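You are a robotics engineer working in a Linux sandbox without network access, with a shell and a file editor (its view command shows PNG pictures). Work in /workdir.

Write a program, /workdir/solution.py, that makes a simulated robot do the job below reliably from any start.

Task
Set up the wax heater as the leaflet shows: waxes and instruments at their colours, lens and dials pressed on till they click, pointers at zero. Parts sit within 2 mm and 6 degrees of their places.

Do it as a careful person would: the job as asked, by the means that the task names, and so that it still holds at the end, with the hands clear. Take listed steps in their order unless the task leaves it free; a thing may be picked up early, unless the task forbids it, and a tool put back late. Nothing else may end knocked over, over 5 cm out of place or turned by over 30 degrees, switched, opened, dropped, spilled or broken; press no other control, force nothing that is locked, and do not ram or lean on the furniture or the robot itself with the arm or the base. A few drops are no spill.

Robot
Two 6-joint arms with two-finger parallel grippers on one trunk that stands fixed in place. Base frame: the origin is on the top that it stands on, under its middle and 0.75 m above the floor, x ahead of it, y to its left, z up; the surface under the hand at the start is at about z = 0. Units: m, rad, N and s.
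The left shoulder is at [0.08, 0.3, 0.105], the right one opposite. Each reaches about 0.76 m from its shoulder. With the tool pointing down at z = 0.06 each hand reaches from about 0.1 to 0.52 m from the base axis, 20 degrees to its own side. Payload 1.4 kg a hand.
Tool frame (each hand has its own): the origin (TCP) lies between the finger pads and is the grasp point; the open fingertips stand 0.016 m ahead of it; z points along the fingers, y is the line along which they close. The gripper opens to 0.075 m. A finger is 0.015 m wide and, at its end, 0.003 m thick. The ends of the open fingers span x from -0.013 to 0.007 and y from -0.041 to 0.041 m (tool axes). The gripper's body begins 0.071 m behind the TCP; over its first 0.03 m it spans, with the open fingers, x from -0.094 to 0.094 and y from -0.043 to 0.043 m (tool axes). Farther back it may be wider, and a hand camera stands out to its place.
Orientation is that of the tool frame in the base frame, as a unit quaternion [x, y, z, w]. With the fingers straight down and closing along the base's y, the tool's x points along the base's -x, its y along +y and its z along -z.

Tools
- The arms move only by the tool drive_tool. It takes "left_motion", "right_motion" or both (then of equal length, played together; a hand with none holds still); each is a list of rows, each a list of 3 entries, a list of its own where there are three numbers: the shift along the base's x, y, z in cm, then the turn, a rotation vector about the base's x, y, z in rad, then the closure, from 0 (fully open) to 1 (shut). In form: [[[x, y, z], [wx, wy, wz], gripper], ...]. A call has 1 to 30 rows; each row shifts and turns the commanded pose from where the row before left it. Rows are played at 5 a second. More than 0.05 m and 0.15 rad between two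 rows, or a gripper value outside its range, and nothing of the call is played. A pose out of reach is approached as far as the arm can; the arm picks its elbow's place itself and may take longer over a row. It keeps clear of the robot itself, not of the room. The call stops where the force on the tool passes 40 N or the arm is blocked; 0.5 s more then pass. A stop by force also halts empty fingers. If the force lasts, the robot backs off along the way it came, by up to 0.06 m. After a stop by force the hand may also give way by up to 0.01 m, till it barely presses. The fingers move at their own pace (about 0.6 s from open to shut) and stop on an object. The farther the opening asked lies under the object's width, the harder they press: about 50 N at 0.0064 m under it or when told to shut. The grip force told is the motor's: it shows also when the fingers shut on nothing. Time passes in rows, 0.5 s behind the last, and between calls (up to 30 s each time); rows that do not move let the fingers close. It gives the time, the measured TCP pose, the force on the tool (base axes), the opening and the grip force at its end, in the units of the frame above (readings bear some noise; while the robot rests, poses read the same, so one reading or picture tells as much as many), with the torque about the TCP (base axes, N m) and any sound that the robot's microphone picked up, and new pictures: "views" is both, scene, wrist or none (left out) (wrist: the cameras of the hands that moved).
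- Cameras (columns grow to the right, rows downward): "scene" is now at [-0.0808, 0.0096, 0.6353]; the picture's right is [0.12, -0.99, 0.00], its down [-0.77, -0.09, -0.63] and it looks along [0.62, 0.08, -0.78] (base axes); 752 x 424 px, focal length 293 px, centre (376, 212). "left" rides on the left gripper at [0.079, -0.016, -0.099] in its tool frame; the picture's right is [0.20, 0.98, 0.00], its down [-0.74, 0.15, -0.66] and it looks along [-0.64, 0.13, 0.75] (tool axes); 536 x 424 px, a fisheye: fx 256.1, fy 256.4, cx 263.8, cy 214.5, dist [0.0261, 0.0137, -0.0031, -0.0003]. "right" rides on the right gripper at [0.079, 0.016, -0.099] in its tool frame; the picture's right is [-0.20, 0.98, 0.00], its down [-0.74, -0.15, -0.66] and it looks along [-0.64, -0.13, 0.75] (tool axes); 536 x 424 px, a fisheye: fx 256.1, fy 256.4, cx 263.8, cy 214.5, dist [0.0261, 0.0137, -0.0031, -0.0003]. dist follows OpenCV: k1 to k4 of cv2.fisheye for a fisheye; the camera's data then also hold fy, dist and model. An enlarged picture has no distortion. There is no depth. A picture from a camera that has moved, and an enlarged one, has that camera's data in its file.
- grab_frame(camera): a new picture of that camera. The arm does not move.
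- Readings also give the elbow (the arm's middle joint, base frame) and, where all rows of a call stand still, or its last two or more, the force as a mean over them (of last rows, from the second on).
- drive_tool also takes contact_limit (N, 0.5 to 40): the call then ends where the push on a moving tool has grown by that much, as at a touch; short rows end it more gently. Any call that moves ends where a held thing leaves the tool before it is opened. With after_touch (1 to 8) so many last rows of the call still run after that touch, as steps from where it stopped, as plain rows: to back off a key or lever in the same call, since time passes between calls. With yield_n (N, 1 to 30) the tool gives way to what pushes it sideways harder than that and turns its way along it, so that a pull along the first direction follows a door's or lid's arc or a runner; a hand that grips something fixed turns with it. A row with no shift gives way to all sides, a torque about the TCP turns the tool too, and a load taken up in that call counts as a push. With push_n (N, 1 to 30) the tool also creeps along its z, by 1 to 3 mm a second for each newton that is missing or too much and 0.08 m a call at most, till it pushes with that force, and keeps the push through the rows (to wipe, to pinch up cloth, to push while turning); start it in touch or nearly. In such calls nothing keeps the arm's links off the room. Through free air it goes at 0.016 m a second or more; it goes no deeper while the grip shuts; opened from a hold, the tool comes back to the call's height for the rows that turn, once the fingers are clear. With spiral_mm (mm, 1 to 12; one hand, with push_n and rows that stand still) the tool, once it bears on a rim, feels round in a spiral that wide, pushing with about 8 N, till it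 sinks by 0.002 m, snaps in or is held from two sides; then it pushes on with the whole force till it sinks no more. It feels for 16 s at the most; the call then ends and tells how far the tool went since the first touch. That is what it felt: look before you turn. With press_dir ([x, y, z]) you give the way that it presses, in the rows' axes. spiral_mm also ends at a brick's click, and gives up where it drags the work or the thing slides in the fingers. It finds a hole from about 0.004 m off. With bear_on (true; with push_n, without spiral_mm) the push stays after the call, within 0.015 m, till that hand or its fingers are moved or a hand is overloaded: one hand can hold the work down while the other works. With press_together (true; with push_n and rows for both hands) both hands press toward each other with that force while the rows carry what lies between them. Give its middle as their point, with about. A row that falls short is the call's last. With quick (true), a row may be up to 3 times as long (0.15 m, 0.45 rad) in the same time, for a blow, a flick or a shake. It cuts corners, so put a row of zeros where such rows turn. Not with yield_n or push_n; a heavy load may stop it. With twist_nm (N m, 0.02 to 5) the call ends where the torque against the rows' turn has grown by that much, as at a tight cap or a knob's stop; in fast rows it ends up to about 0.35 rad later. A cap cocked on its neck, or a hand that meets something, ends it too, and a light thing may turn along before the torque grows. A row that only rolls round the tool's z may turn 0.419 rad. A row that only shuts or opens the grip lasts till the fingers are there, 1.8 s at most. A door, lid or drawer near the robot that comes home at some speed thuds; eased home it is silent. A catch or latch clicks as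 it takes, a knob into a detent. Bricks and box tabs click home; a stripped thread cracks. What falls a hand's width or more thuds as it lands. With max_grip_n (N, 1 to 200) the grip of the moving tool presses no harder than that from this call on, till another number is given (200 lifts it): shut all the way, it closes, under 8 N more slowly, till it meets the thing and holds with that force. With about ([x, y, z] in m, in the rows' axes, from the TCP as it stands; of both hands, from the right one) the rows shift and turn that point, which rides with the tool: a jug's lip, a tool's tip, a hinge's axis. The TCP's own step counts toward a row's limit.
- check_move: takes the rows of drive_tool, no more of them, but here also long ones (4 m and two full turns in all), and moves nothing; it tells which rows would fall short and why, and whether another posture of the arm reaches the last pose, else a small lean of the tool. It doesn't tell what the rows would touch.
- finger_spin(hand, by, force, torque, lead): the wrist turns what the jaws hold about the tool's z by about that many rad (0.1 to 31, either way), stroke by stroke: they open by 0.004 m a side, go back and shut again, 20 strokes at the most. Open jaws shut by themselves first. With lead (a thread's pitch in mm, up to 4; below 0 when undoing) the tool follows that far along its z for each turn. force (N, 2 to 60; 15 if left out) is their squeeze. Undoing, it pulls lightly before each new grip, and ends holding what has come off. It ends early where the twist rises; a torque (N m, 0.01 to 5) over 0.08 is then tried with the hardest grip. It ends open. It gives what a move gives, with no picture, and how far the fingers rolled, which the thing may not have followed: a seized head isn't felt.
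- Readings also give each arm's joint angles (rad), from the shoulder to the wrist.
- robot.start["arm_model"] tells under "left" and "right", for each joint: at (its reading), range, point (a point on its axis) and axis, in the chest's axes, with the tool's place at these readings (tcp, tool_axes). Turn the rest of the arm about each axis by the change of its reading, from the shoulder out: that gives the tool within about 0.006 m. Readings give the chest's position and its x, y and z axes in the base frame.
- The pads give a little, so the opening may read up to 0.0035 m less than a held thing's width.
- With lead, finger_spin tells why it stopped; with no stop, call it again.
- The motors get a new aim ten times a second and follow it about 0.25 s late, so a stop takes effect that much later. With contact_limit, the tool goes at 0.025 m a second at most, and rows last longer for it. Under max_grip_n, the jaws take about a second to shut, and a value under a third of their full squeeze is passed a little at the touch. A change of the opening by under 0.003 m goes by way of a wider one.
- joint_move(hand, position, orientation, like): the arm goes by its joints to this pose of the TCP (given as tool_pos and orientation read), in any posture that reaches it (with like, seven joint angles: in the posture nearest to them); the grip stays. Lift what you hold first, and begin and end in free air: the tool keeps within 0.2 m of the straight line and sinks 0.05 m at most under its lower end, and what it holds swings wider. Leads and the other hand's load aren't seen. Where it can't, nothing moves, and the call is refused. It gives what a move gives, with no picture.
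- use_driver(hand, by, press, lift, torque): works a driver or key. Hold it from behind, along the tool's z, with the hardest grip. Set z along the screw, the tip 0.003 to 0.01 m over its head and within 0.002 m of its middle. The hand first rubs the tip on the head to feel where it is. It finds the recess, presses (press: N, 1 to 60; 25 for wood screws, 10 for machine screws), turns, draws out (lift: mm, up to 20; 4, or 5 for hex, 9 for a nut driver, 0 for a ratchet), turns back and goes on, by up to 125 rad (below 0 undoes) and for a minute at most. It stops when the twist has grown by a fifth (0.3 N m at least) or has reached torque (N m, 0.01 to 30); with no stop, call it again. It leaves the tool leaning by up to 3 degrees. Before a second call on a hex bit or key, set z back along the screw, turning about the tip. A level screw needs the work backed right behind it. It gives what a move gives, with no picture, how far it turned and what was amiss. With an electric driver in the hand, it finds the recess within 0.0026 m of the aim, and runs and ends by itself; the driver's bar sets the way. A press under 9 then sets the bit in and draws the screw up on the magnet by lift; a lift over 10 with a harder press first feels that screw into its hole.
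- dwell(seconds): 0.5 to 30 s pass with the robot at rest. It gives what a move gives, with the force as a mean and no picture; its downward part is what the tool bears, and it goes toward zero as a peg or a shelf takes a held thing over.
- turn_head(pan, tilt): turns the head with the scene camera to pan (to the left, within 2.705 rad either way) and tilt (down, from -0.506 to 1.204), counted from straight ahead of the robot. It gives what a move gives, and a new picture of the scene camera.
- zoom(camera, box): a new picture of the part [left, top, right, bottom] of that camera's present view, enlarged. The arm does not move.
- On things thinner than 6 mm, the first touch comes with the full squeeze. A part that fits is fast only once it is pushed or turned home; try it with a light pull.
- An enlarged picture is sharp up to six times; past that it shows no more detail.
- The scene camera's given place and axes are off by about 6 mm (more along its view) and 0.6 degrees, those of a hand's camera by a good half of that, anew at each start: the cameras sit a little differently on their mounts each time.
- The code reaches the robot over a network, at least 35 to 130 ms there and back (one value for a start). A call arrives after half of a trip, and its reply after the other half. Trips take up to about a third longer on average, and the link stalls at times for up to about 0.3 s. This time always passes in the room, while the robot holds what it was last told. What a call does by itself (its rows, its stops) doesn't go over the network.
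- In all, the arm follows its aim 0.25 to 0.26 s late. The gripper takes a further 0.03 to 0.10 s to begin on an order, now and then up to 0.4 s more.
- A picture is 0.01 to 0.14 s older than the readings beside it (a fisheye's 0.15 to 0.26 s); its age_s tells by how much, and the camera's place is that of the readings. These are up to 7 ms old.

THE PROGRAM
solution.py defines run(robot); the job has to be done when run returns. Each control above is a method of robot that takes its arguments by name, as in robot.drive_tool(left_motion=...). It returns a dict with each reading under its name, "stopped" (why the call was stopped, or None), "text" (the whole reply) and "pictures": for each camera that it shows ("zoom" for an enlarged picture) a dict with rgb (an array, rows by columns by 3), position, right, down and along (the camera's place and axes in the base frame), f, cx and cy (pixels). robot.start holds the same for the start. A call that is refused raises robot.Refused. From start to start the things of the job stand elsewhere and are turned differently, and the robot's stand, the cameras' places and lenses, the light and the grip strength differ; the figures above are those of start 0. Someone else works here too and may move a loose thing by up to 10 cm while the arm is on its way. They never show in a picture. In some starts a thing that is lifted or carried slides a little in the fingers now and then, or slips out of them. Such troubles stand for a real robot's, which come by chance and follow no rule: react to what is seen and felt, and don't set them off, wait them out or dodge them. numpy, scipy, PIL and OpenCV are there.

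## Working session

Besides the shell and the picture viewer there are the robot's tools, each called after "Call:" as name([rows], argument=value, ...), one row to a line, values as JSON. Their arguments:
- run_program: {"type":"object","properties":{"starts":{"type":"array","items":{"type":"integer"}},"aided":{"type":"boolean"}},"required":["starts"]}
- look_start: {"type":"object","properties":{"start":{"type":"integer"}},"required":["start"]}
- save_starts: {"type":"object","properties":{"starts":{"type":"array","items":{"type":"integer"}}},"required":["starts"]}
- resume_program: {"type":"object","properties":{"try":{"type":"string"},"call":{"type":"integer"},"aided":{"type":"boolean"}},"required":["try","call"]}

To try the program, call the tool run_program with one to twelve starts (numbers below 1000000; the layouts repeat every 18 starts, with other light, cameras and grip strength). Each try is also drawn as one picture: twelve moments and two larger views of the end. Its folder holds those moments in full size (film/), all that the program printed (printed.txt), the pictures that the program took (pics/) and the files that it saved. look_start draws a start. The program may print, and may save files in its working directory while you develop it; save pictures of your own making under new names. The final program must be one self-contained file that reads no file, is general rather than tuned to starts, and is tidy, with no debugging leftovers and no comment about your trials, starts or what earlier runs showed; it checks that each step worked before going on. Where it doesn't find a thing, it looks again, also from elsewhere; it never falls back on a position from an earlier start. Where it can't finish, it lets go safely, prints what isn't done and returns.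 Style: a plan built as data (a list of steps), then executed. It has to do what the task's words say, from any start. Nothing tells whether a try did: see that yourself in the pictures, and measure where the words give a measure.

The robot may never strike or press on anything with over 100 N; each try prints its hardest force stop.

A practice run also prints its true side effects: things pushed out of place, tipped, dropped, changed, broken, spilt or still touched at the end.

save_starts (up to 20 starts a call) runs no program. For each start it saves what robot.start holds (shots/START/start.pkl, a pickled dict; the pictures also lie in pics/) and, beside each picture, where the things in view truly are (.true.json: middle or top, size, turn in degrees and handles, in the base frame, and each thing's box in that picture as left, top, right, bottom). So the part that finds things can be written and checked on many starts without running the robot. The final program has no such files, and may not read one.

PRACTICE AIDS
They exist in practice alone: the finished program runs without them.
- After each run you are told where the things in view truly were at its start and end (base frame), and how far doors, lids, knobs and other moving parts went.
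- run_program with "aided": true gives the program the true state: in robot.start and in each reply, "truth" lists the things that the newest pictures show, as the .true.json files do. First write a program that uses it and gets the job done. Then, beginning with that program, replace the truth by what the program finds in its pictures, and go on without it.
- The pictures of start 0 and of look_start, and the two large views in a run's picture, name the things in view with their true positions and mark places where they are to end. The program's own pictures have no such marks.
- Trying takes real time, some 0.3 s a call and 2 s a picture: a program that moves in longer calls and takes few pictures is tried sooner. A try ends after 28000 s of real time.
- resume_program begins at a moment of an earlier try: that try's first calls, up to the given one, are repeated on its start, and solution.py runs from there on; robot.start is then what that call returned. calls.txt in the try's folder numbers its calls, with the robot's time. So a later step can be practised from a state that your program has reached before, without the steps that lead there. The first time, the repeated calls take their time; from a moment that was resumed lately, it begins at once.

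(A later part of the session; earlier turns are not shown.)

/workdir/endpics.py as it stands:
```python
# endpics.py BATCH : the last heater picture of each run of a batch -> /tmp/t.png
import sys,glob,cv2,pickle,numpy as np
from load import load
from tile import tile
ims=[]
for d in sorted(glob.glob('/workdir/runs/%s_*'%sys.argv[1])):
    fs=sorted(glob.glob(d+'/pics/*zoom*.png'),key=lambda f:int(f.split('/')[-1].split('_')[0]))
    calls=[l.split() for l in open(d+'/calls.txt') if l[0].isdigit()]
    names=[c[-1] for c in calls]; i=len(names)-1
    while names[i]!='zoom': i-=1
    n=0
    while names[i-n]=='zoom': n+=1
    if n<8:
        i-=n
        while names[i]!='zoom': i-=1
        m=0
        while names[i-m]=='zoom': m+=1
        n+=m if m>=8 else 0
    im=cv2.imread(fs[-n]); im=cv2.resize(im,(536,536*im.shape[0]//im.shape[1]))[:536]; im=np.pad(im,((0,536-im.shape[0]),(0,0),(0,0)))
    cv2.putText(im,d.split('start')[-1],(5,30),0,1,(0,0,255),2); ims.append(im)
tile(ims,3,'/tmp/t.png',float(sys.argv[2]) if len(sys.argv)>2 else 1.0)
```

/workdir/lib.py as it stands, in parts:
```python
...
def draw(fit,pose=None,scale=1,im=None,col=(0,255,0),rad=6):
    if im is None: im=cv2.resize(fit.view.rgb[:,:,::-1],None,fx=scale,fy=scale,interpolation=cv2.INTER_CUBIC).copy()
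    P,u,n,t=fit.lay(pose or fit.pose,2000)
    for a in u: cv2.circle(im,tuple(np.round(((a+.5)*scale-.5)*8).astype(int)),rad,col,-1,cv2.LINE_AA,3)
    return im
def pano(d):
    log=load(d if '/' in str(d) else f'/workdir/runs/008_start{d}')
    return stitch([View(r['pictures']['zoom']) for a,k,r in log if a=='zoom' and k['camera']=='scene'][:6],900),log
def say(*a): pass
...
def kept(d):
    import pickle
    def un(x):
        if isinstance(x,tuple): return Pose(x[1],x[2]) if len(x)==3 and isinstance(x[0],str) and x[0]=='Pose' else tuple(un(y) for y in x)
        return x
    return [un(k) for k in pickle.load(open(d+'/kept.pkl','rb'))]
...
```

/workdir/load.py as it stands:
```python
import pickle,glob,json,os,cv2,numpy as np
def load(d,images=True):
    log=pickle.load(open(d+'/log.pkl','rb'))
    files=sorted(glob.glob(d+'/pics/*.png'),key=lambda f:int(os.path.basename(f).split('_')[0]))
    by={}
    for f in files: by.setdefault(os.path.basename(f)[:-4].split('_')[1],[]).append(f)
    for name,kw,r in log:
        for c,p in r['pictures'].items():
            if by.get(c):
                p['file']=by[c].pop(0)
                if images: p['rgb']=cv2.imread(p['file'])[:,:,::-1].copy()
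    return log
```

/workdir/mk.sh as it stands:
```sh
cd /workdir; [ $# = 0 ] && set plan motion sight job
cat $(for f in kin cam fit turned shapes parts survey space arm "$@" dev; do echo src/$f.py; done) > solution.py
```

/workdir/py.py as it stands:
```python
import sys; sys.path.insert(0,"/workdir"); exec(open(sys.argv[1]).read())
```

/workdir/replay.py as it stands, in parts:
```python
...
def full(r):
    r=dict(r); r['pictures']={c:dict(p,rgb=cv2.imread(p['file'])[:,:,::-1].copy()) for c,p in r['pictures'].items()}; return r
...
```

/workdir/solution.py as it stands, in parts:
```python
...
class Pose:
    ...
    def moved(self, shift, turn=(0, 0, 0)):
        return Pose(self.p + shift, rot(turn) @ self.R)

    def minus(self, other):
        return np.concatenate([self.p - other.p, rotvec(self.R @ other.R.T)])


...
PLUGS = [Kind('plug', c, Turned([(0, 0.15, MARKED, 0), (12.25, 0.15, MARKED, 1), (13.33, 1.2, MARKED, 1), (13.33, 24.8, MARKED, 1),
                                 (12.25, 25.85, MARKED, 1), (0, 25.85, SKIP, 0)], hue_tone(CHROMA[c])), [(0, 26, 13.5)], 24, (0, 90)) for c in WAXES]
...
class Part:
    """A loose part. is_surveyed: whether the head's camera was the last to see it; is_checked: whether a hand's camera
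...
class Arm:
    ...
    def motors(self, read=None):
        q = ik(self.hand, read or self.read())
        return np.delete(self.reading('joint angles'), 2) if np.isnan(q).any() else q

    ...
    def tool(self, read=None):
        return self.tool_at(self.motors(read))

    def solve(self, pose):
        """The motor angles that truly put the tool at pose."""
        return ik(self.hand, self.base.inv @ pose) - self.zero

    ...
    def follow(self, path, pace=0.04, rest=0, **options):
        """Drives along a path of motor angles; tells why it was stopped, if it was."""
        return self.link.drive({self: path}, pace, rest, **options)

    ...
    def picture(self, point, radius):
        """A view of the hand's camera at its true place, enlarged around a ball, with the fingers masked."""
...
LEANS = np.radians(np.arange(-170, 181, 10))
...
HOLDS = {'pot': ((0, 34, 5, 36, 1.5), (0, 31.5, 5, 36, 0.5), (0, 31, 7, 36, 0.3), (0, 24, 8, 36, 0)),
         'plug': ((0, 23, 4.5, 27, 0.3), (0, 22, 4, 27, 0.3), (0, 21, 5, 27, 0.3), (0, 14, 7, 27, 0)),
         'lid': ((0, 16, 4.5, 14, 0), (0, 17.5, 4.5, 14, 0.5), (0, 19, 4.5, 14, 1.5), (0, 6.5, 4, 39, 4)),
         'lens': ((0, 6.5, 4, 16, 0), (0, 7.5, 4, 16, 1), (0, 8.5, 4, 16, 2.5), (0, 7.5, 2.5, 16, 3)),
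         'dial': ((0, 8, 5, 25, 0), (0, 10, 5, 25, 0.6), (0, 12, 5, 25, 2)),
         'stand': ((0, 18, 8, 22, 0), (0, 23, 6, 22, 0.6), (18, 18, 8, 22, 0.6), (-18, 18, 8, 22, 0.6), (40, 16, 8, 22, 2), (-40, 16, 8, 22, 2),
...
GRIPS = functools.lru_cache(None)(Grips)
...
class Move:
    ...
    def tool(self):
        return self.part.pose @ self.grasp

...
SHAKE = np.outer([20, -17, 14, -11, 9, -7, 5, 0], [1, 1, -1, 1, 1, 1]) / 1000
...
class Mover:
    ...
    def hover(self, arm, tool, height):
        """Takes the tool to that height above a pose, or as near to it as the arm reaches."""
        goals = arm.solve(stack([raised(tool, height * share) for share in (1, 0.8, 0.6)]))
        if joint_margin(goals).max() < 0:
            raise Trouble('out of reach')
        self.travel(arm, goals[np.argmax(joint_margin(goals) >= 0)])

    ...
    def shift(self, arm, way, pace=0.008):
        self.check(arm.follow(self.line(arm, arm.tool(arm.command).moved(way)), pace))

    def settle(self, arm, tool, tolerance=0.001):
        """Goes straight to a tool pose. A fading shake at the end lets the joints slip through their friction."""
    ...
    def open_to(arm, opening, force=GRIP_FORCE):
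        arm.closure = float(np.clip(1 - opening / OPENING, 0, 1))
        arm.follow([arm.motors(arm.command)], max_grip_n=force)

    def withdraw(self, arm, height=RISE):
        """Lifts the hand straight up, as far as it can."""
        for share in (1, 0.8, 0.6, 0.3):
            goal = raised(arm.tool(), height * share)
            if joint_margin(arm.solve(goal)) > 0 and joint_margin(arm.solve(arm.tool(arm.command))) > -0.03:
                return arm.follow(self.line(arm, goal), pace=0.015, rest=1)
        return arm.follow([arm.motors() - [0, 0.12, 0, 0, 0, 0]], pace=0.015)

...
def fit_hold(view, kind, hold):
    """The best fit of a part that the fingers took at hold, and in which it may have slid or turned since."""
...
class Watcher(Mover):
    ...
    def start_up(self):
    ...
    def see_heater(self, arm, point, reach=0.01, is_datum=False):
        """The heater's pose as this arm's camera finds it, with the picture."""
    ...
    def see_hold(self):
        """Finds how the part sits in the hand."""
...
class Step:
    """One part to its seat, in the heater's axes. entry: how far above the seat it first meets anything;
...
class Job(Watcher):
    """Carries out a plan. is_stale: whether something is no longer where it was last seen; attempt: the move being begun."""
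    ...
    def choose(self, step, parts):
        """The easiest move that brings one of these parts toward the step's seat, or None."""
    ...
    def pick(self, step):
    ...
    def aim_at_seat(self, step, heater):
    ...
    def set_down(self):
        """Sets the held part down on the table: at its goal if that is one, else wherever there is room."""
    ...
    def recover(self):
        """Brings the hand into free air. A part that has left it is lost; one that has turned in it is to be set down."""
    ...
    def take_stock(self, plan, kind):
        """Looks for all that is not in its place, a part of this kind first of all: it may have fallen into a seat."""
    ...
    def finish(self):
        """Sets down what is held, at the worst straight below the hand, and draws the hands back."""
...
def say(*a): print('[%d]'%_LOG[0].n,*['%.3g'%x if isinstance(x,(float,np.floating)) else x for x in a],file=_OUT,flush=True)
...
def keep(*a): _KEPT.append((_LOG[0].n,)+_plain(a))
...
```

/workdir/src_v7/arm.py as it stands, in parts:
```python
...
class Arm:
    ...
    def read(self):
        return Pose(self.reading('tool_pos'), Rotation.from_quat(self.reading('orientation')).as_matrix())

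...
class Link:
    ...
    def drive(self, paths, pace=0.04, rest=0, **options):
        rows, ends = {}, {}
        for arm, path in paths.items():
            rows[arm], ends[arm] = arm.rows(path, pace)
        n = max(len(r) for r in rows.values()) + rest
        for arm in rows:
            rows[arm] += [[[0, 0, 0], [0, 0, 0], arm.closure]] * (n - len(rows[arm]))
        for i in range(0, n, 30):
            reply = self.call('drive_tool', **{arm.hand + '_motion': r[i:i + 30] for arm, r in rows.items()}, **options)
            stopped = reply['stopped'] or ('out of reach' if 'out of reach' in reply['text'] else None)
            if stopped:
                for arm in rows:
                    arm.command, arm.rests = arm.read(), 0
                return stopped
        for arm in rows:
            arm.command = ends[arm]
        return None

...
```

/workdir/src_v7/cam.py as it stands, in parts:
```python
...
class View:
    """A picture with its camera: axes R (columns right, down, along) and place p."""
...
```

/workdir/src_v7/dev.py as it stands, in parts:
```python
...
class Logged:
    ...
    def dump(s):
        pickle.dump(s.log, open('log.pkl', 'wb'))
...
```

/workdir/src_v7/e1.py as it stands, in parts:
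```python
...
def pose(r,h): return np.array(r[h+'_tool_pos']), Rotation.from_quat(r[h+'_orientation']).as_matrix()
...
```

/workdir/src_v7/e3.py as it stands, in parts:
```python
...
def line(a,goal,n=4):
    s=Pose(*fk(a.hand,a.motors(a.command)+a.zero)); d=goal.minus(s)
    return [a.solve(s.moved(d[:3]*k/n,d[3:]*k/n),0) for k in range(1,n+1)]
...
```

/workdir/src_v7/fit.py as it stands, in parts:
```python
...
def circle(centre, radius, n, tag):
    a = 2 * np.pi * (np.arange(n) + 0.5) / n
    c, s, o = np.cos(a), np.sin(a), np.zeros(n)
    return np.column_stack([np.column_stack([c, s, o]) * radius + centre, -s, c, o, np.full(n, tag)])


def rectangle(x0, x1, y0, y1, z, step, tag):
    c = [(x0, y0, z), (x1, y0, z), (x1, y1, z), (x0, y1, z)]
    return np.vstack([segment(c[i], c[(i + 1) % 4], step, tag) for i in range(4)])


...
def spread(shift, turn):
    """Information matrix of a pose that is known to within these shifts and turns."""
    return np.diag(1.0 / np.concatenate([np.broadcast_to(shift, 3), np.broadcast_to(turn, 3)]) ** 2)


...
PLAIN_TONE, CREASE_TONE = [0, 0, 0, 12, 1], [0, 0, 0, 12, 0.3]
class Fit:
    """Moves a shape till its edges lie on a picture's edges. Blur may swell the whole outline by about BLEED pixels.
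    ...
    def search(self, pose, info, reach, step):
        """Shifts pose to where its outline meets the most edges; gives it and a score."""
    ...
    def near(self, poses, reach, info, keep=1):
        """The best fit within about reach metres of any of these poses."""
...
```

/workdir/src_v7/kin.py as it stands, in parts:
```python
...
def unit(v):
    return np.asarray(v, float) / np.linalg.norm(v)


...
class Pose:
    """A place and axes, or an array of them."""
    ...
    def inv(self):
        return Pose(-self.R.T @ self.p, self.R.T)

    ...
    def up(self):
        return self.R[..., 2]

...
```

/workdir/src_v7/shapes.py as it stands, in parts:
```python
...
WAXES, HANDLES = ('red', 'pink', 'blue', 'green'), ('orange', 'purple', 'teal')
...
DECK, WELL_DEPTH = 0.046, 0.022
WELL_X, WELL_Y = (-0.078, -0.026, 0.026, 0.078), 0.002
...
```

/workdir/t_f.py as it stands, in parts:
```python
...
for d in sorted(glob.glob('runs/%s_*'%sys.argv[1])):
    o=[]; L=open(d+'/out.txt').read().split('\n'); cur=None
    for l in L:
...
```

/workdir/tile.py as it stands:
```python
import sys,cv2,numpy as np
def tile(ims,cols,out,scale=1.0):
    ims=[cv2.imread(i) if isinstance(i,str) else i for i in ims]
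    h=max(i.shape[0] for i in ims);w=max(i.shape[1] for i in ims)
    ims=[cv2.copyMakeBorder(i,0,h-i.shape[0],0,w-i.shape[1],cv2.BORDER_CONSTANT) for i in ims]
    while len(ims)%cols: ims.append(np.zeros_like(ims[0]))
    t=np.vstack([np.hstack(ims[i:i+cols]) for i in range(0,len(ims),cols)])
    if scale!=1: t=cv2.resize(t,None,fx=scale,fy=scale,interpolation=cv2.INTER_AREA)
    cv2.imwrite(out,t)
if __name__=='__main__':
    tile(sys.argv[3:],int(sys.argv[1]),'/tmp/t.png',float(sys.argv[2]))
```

View /tmp/t.png

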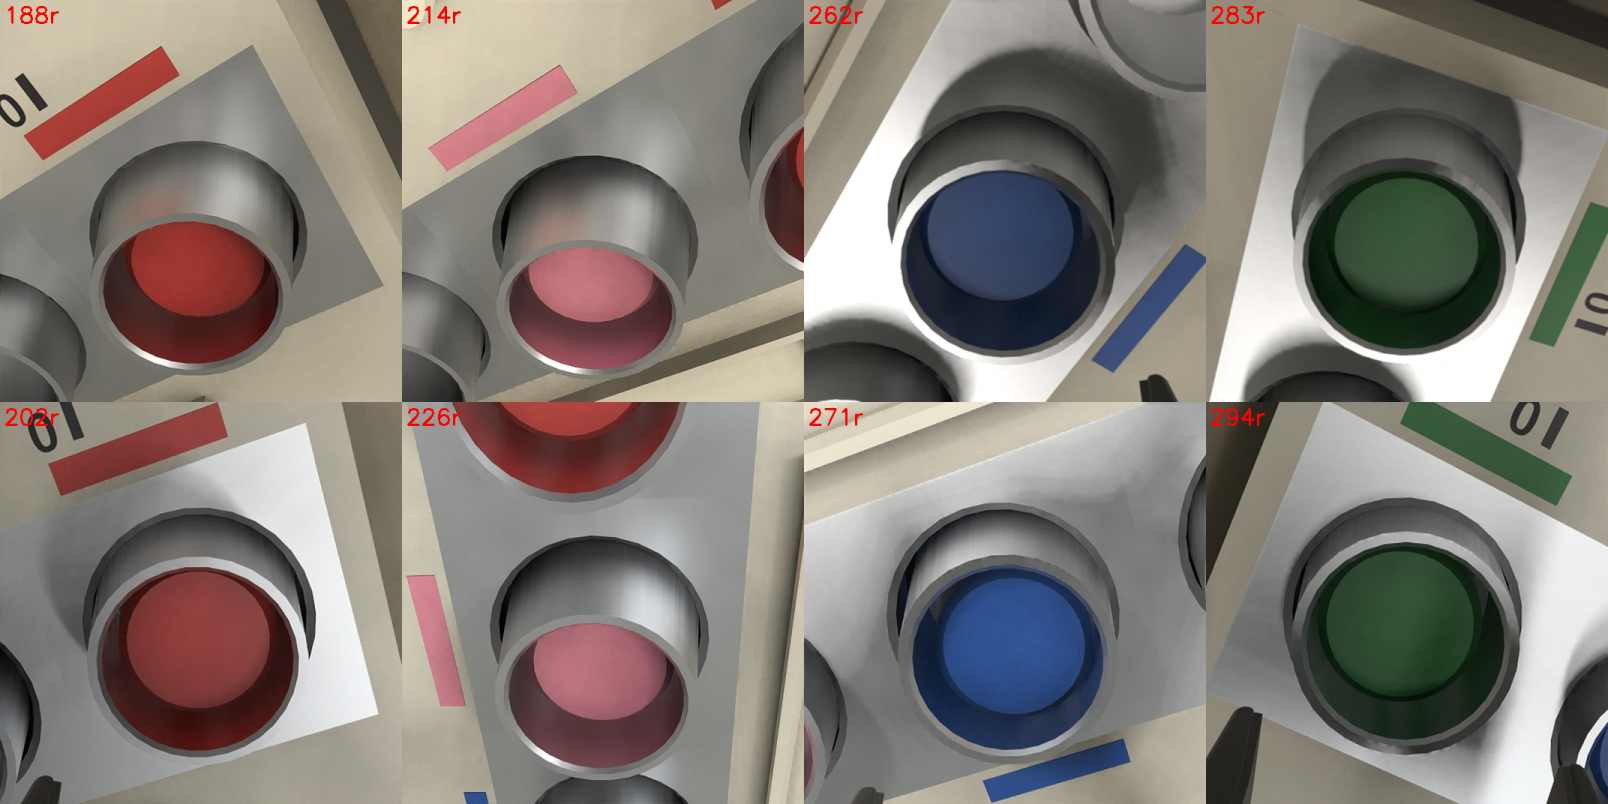

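```bash
cd /workdir; cat > t_wax.py <<'E'
from lib import *
import glob,re,pickle
class Top:
    def __init__(s,pot,r=0.01225):
        s.pot,s.rows,s.tones,s.slack=pot,circle(Z*0,r,90,0),[[2.5,2.5,2.5,1.5,1]],0.0001
    def edges(s,eye): return s.rows
class Rim:
    tones=[PLAIN_TONE]; slack=0.00005
    def __init__(s,rs): s.rows=np.vstack([circle(Z*z,r,90,0) for r,z in rs])
    def edges(s,eye): return s.rows
class Mouth:
    def __init__(s,pose): s.pose=pose
    def hides(s,P,eye):
        q=s.pose.inv@P; e=s.pose.inv@eye; at=q+(e-q)*(-q[:,2:]/(e-q)[:,2:]); return np.hypot(at[:,0],at[:,1])>0.0148
out=[];ims=[]
for d in sorted(glob.glob('runs/01[5679]_*')):
    log=load(d,False); K=kept(d)
    for l in open(d+'/out.txt'):
        m=re.match(r'\[(\d+)\]   seated (\w+) wax in its pot (\d+) ([\d.]+)',l)
        if not m or float(m[4])<0.6: continue
        n=int(m[1]); i=WAXES.index(m[2]); k=[k for k in K if k[1]=='fit' and k[0]<=n][-1]
        if any(log[j][0]=='drive_tool' for j in range(k[0],n)) or any(o[0]==d and o[2]==i for o in out): continue
        pic=dict(list(log[n][2]['pictures'].values())[0]); pic['rgb']=cv2.imread(pic['file'])[:,:,::-1].copy()
        v=View(pic); v.p,v.R=k[5].p,k[5].R; H=k[4]
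        seat=H@Pose((WELL_X[i],WELL_Y,DECK-WELL_DEPTH))
        info=spread((0.002,0.002,0.0001),0.003)
        rim=Fit(v,Rim([(0.018,0),(0.01645,0),(0.0155,-0.001)])).near([seat@Pose(Z*0.038)],0.002,info)
        mouth=rim.pose
        top=Fit(v,Top(None),[Mouth(mouth)]).near([mouth@Pose(-Z*0.008)],0.003,info,2)
        off=(mouth.inv@top.pose).p*1000; po=(seat.inv@mouth).p*1000; view=np.degrees(np.arccos(unit(v.p-mouth.p)[2]))
        out.append((d,n,i,off,po,rim.score,top.score,view,unit(mouth.inv@v.p)))
        if '019' in d and len(ims)<12: ims.append(draw(top,None,1,draw(rim),(0,255,255)))
pickle.dump(out,open('/tmp/wax.pkl','wb')); tile(ims,4,'/tmp/t.png',0.7)
r=np.array([np.hypot(*o[3][:2]) for o in out]); print(len(r),np.sort(r).round(2))
print('pot',np.sort([np.hypot(*o[4][:2]) for o in out]).round(1)[::6])
print('scores',np.percentile([o[5] for o in out],(5,50)),np.percentile([o[6] for o in out],(5,50)))
for o in out:
    if '019' in o[0]: print(o[0][-2:],WAXES[o[2]],o[3].round(1),'%.2f %.2f %d'%o[5:8],end=' | ')
E
python3 py.py t_wax.py
```

```text
128 [0.18 0.21 0.23 0.26 0.34 0.34 0.39 0.39 0.41 0.42 0.43 0.52 0.56 0.58 0.59 0.6  0.68 0.68 0.69 0.71 0.71 0.74 0.74 0.81 0.84 0.85 0.86 0.86 0.9  0.96 0.96 0.97 0.98
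 1.03 1.03 1.04 1.06 1.07 1.07 1.08 1.11 1.13 1.13 1.15 1.17 1.17 1.18 1.19 1.22 1.22 1.24 1.27 1.27 1.27 1.28 1.29 1.29 1.3  1.3  1.32 1.32 1.33 1.36 1.37 1.4  1.4
 1.4  1.41 1.43 1.45 1.45 1.46 1.46 1.48 1.49 1.52 1.54 1.54 1.54 1.54 1.55 1.57 1.61 1.63 1.64 1.64 1.65 1.65 1.66 1.67 1.68 1.7  1.7  1.74 1.74 1.75 1.76 1.77 1.78
 1.81 1.82 1.82 1.82 1.84 1.84 1.88 1.94 1.95 1.97 1.97 1.98 2.   2.01 2.04 2.05 2.06 2.07 2.09 2.11 2.11 2.13 2.14 2.15 2.21 2.28 2.29 2.29 3.4 ]
pot [0.1 0.2 0.3 0.4 0.4 0.5 0.5 0.6 0.6 0.6 0.6 0.7 0.7 0.7 0.8 0.8 0.9 0.9 0.9 0.9 1.  1.5]
scores [0.7088 0.793 ] [0.8199 0.9848]
68 red [ 0.6 -1.1 -8. ] 0.74 0.99 5 | 68 pink [ 0.1  1.5 -8. ] 0.73 0.98 33 | 68 blue [-0.5 -1.6 -8. ] 0.72 0.91 34 | 68 green [ 0.5  0.3 -8. ] 0.86 0.98 19 | 71 red [ 2.1 -2.7 -8. ] 0.42 1.00 4 | 71 pink [ 0.6 -1.6 -8. ] 0.90 0.99 24 | 71 blue [ 0.3 -0.1 -8. ] 0.75 0.98 31 | 71 green [ 0.4 -1.2 -8. ] 0.82 0.99 16 | 72 red [-0.9 -1.1 -8. ] 0.73 0.94 33 | 72 pink [ 0.7  0.7 -8. ] 0.77 0.98 31 | 72 blue [-1.7 -0.2 -8. ] 0.75 0.87 33 | 72 green [ 0.   0.5 -8. ] 0.89 1.00 17 | 73 red [-1.5 -0.7 -8. ] 0.78 0.94 41 | 73 pink [-0.5 -1.9 -8. ] 0.81 0.99 47 | 73 blue [ 1.4  1.6 -8. ] 0.87 1.00 27 | 73 green [-0.4 -0.3 -8. ] 0.88 0.89 27 | 74 red [ 0.  -1.4 -8. ] 0.89 0.99 12 | 74 pink [-1.2  0.5 -8. ] 0.75 0.99 25 | 74 blue [ 0.4  1.  -8. ] 0.80 0.99 25 | 74 green [ 0.  -0.6 -8. ] 0.84 0.99 18 | 76 red [-0.6 -1.  -8. ] 0.76 0.95 33 | 76 pink [ 1.3  0.8 -8. ] 0.79 0.99 31 | 76 blue [-0.3 -0.2 -8. ] 0.86 0.99 18 | 76 green [ 0.1 -1.  -8. ] 0.78 0.94 34 | 77 red [ 1.2 -1.3 -8. ] 0.81 0.99 18 | 77 pink [ 1.6 -1.1 -8. ] 0.79 0.99 10 | 77 blue [-1.   1.5 -8. ] 0.77 0.89 36 | 77 green [ 0.4 -1.4 -8. ] 0.73 0.86 36 | 79 red [-0.1  1.1 -8. ] 0.87 0.99 25 | 79 pink [-0.   0.2 -8. ] 0.86 0.99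 26 | 79 blue [-1.1 -0.9 -8. ] 0.78 0.97 25 | 79 green [ 0.8 -1.4 -8. ] 0.81 0.99 25 | 82 red [-0.3 -0.6 -8. ] 0.85 1.00 25 | 82 pink [-1.6  0.4 -8. ] 0.78 0.99 40 | 82 blue [ 0.7 -0.8 -8. ] 0.81 0.98 24 | 82 green [ 1.2 -0.7 -8. ] 0.92 1.00 18 | 
```

View /tmp/t.png

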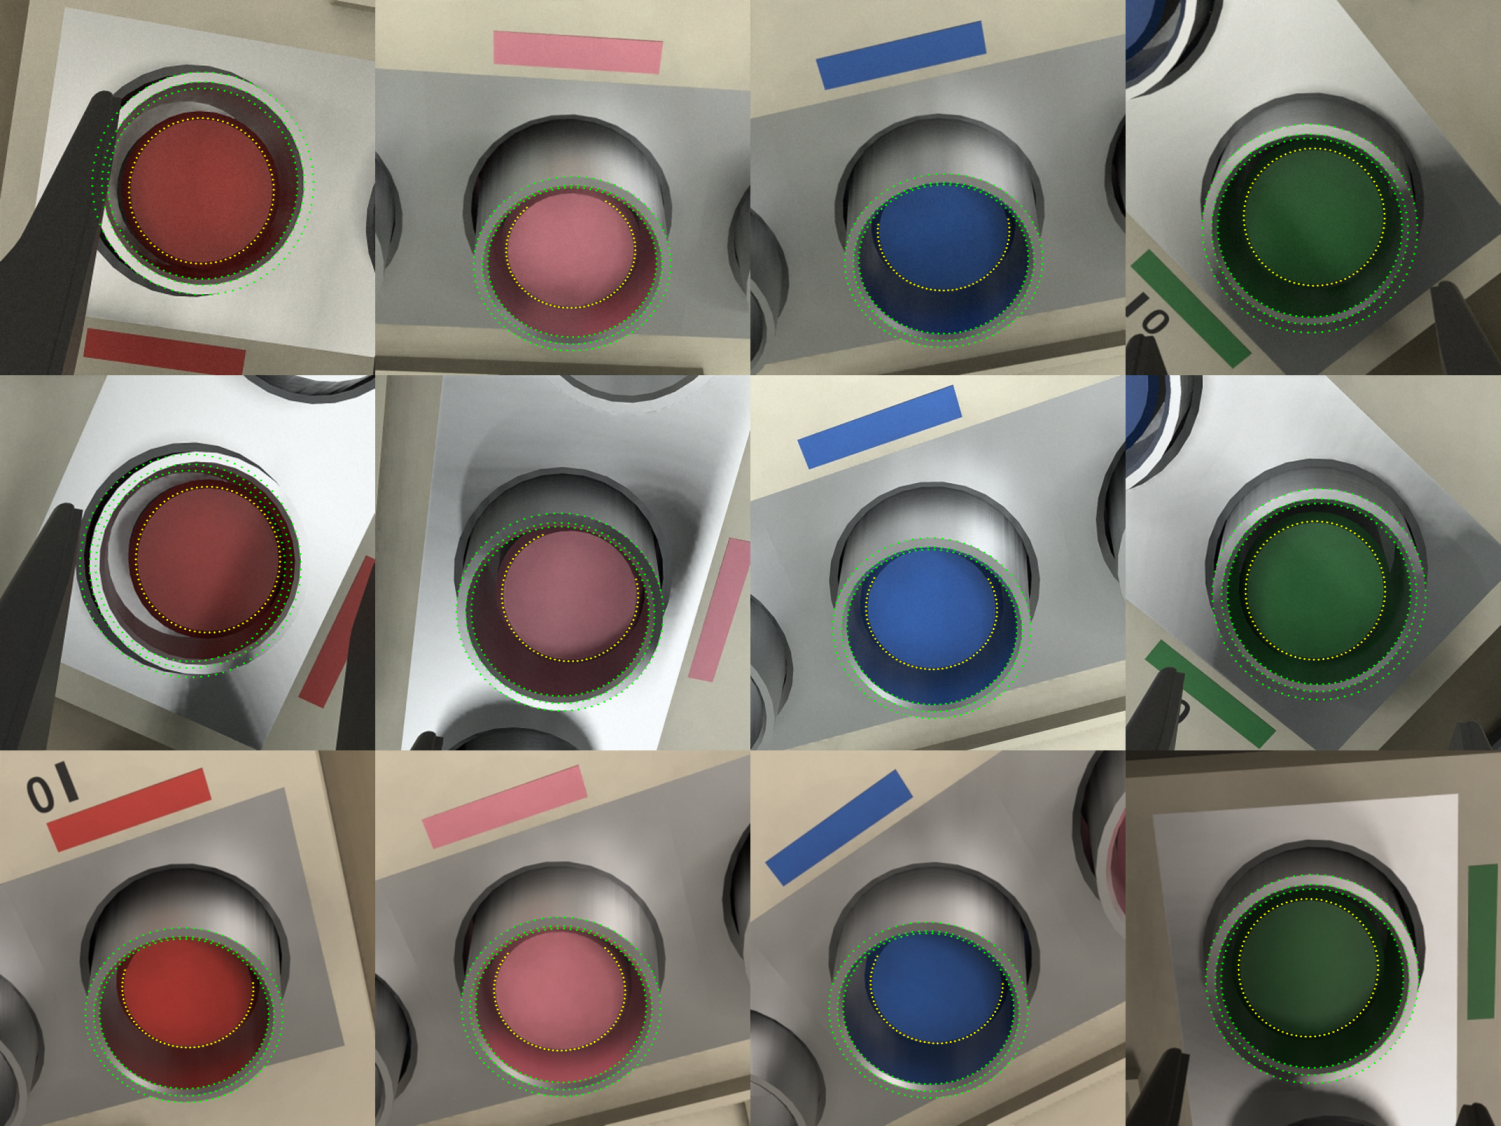

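```bash
cd /workdir; cat > t_wax2.py <<'E'
from lib import *
import pickle,re
out=pickle.load(open('/tmp/wax.pkl','rb')); R=[]; cache={}
for d,n,i,off,po,s1,s2,view,eye in out:
    if s1<0.7: continue
    if d not in cache: cache={d:(load(d,False),kept(d),open(d+'/out.txt').read().splitlines())}
    log,K,L=cache[d]
    downs=[l for l in L if ' down ' in l and int(re.match(r'\[(\d+)',l)[1])<n]; m=int(re.match(r'\[(\d+)',downs[-1])[1])
    if n-m>6: continue
    e=np.array(re.search(r'down \[([^]]*)\]',downs[-1])[1].split(),float)
    a=[k for k in K if k[1]=='aim' and k[0]<=m][-1]; H=a[4]; hand=a[2]
    h=[k for k in K if k[1]=='hold' and k[0]<=m][-1]
    rd=lambda j:Pose(log[j][2][hand+'_tool_pos'],Rotation.from_quat(log[j][2][hand+'_orientation']).as_matrix())
    T=rd(m); y=unit(T.R[:,1]*[1,1,0]); x=np.cross(y,Z)*-1
    if x@T.R[:,0]<0: x=-x
    A=np.array([x,y])
    w=H.R@((off+po)*[1,1,0]); p=H.R@(off*[1,1,0])
    hold=h[4]; lean=np.degrees(np.arcsin(hold.up[0]*np.sign(-hold.up[2])))
    R.append([*A@w,*A@p,*A@e[:3],e[2],*A@np.cross(e[3:],Z),*A@((rd(m+1).p-T.p)*1000),*A@((rd(m+2).p-T.p)*1000),lean,hand=='left',int(d.split('start')[1]),h[7]])
R=np.array(R); np.save('/tmp/R.npy',R); print(len(R))
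names='wx wy px py ex ey ez tx ty r1x r1y r2x r2y lean left start score'.split()
for n,m,s in zip(names,R.mean(0),R.std(0)): print(n,'%.2f %.2f'%(m,s),end=' | ')
print()
C=np.corrcoef(R.T); 
for k in (0,1): print(names[k],*['%s %.2f'%(n,c) for n,c in zip(names,C[k])])
for k,cols in ((0,[4,7,11,13]),(1,[5,8,12,14])):
    A=np.column_stack([R[:,cols],np.ones(len(R))]); c=np.linalg.lstsq(A,R[:,k],rcond=None)[0]; print(c,(R[:,k]-A@c).std())
    res=R[:,k]-A@c; g=[res[(R[:,15]==s)&(R[:,14]==h)] for s in set(R[:,15]) for h in (0,1)]; g=[x for x in g if len(x)>1]
    print('within run',np.sqrt(sum(((x-x.mean())**2).sum() for x in g)/sum(len(x)-1 for x in g)))
print(np.sort(np.hypot(R[:,0],R[:,1])).round(1))
E
python3 py.py t_wax2.py
```

```text
121
wx 0.13 1.16 | wy 0.16 0.85 | px 0.10 1.10 | py 0.25 0.83 | ex -0.25 0.72 | ey 0.01 0.82 | ez 18.39 0.93 | tx 1.12 3.58 | ty 0.06 4.18 | r1x 0.03 0.42 | r1y 0.04 0.38 | r2x -0.03 0.40 | r2y -0.04 0.38 | lean -0.81 20.81 | left 0.60 0.49 | start 36.56 25.67 | score 0.77 0.06 | 
wx wx 1.00 wy -0.14 px 0.91 py -0.00 ex 0.21 ey 0.02 ez -0.13 tx -0.13 ty 0.06 r1x 0.21 r1y 0.02 r2x 0.22 r2y 0.13 lean -0.12 left -0.05 start 0.09 score -0.02
wy wx -0.14 wy 1.00 px -0.14 py 0.82 ex 0.01 ey 0.53 ez -0.02 tx 0.06 ty -0.43 r1x 0.11 r1y -0.04 r2x 0.03 r2y 0.19 lean -0.01 left -0.10 start 0.11 score -0.03
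[ 0.3195 -0.0406  0.7418 -0.0192  0.257 ] 1.0621761328256905
within run 1.113135983915655
[ 0.4245 -0.0296  0.1789 -0.0721  0.2111] 0.7073480105752014
within run 0.6260781640334551
[0.1 0.2 0.3 0.3 0.3 0.4 0.4 0.4 0.4 0.5 0.5 0.5 0.5 0.5 0.6 0.6 0.7 0.7 0.7 0.7 0.7 0.8 0.8 0.8 0.9 0.9 0.9 0.9 0.9 0.9 0.9 0.9 0.9 0.9 1.  1.  1.  1.  1.  1.  1.  1.
 1.  1.  1.1 1.1 1.1 1.1 1.1 1.1 1.1 1.1 1.1 1.2 1.2 1.2 1.2 1.2 1.2 1.2 1.2 1.3 1.3 1.3 1.4 1.4 1.4 1.4 1.4 1.4 1.4 1.4 1.4 1.4 1.5 1.5 1.5 1.5 1.5 1.5 1.5 1.6 1.6 1.6
 1.6 1.6 1.7 1.7 1.7 1.7 1.8 1.8 1.8 1.8 1.9 1.9 1.9 1.9 1.9 1.9 2.  2.  2.  2.  2.  2.  2.  2.1 2.1 2.1 2.1 2.2 2.2 2.2 2.2 2.3 2.3 2.7 2.7 2.8 3.1]
```

```bash
cd /workdir; python3 - <<'E'
import numpy as np,cv2
R=np.load('/tmp/R.npy')
def plot(x,y,rx,ry,t):
    im=np.full((400,400,3),255,np.uint8); cv2.line(im,(200,0),(200,400),(200,200,200)); cv2.line(im,(0,200),(400,200),(200,200,200)); cv2.rectangle(im,(0,0),(399,399),0)
    for a,b in zip(x,y): cv2.circle(im,(int(200+200*a/rx),int(200-200*b/ry)),3,(200,0,0),-1)
    cv2.putText(im,t,(5,20),0,.6,0,1); return im
cv2.imwrite('/tmp/t.png',np.hstack([plot(R[:,2],R[:,3],3,3,'px,py'),plot(R[:,13],R[:,0]-R[:,4],60,3,'lean, wx-ex'),plot(R[:,4],R[:,0],3,3,'ex,wx'),plot(R[:,5],R[:,1],3,3,'ey,wy')]))
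E
```

```text
(no output)
```

View /tmp/t.png

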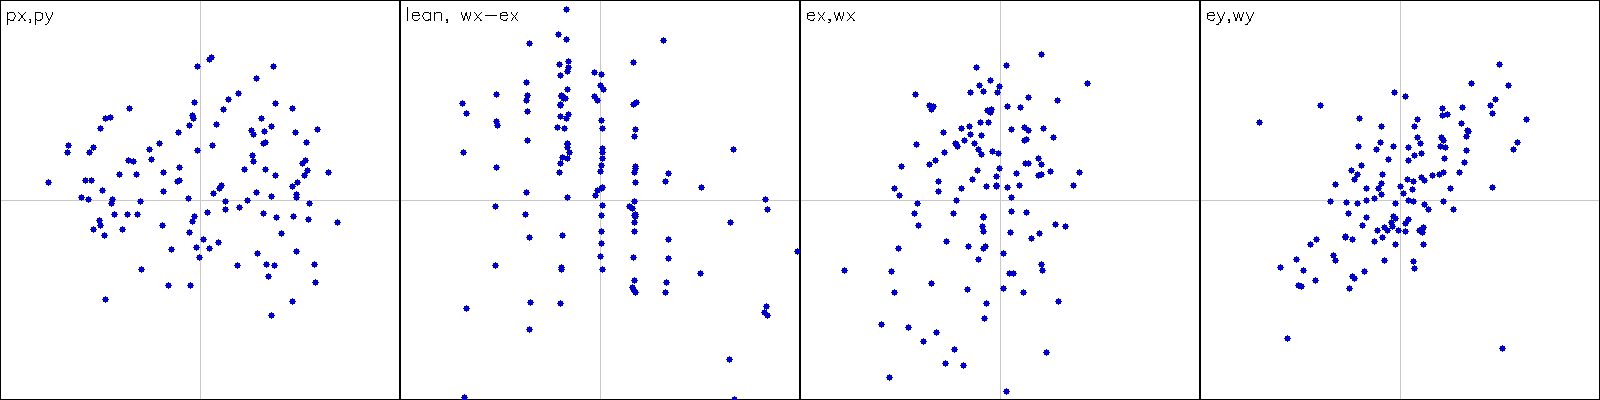

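```bash
cd /workdir
cat > src/e8.py <<'E'

def run(robot):
    job=Job(robot); job.start_up(); room=job.room
    rng=np.random.default_rng(int(abs(robot.start['left_tool_pos'][2])*1e4+abs(robot.start['right_tool_pos'][2])*1e6))
    spot=(0.022,-0.052,DECK)
    parts=[p for p in room.loose if p.kind in PLUGS and p.pose.up[2]**2>0.9]
    kind=min(parts,key=lambda p:job.choose(Step('d',p.kind,spot,0.03,0.018),[p]).cost).kind
    HOLDS['plug']=HOLDS['plug']+((0,24.5,3,27,9),); GRIPS.cache_clear()
    grips=GRIPS(kind); base=grips.cost.copy()
    for n in range(60):
        if robot.n>560: break
        lean=rng.choice([-20,-10,-10,0,0,10,10,20]); drop=rng.choice([0.002,0.014,0.018,0.018]); mode=rng.integers(3); fine=rng.integers(3)
        h=4 if drop==0.014 else 0
        step=Step('d',kind,spot,drop+0.016,drop)
        grips.cost=base+40; grips.cost[h,np.argmin(np.abs(np.degrees(LEANS)-lean))]-=49 if h else 40
        if n==0: grips.cost=base
        try:
            if not job.held and not any(p.kind is kind for p in room.loose): job.take_stock([],kind); continue
            if not job.held: job.pick(step)
            move=job.held; arm=move.arm
            if not move.is_last: job.set_down(); continue
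            over=lambda lift:(move.goal@move.hold.inv).moved(Z*(step.entry+lift))
            def aimed():
                heater,_=job.see_heater(arm,move.goal.p*[1,1,0]+Z*DECK); job.aim_at_seat(step,heater); return heater
            job.aim_at_seat(step,room.heater); job.hover(arm,over(0),0.025); job.see_hold(); aimed()
            job.settle(arm,over(0.006),0.002); H=aimed(); job.settle(arm,over(0.003),0.0007)
            err=lambda:(arm.tool()@move.hold).minus(move.goal)
            job.shift(arm,-Z*(err()[2]-drop)); errs=[err()]
            goal=arm.solve((move.goal@move.hold.inv).moved(Z*drop)); trim=np.zeros(6)
            for _ in range(4):
                if np.linalg.norm(errs[-1][:2])<0.0004 and abs(errs[-1][2]-drop)<0.001: break
                e=goal-arm.motors()
                if fine==0: path=list(goal+trim+SHAKE[4:]); trim=trim+np.clip(0.5*e,-0.003,0.003)*(len(errs)>1)
                elif fine==1: path=list(goal+trim+SHAKE[2:]); trim=trim+np.clip(0.5*e,-0.003,0.003)*(len(errs)>1)
                else: path=[arm.motors(arm.command)+e*(1.5 if len(errs)>1 else 2)]
                arm.follow(path,pace=0.02); errs.append(err())
            before=arm.tool()@move.hold; T=arm.tool()
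            v0=arm.picture(move.goal@(Z*0.022),0.035); f0=fit_hold(v0,kind,move.hold)
            job.held=None
            if mode==1: job.open_to(arm,0,2)
            T1=arm.tool()
            job.open_to(arm,move.width+(0.03 if mode==2 else 0.008))
            T2=arm.tool()
            v=arm.picture(move.goal@(Z*0.022),0.035)
            seat=H@step.seat
            f=Fit(v,kind.shape).near([seat],0.006,spread((0.004,0.004,0.0001),0.003),2)
            free=Fit(v,kind.shape).run(f.pose,spread(0.003,0.003),4)
            job.withdraw(arm)
            H2,_=job.see_heater(arm,seat.p); v=arm.picture(seat@kind.middle,0.03)
            f2=Fit(v,kind.shape).near([H2@step.seat],0.006,spread((0.004,0.004,0.0001),0.003),2)
            keep('drop',arm.hand,drop,mode,fine,errs,move.hold,T,T1,T2,before,f0.pose,f0.score,seat,f.pose,f.score,free.pose,H2@step.seat,f2.pose,f2.score)
            say('DROP',lean,drop,mode,fine,len(errs),errs[-1][:3]*1000,(f2.pose.p-(H2@step.seat).p)*1000,f2.score)
            room.loose.append(Part(kind,f2.pose))
        except Trouble as t:
            say('TROUBLE',t); job.recover()
    job.finish()
E
sh mk.sh plan motion sight job e8; python3 -c "import ast;ast.parse(open('solution.py').read())"
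```

```text
(no output)
```

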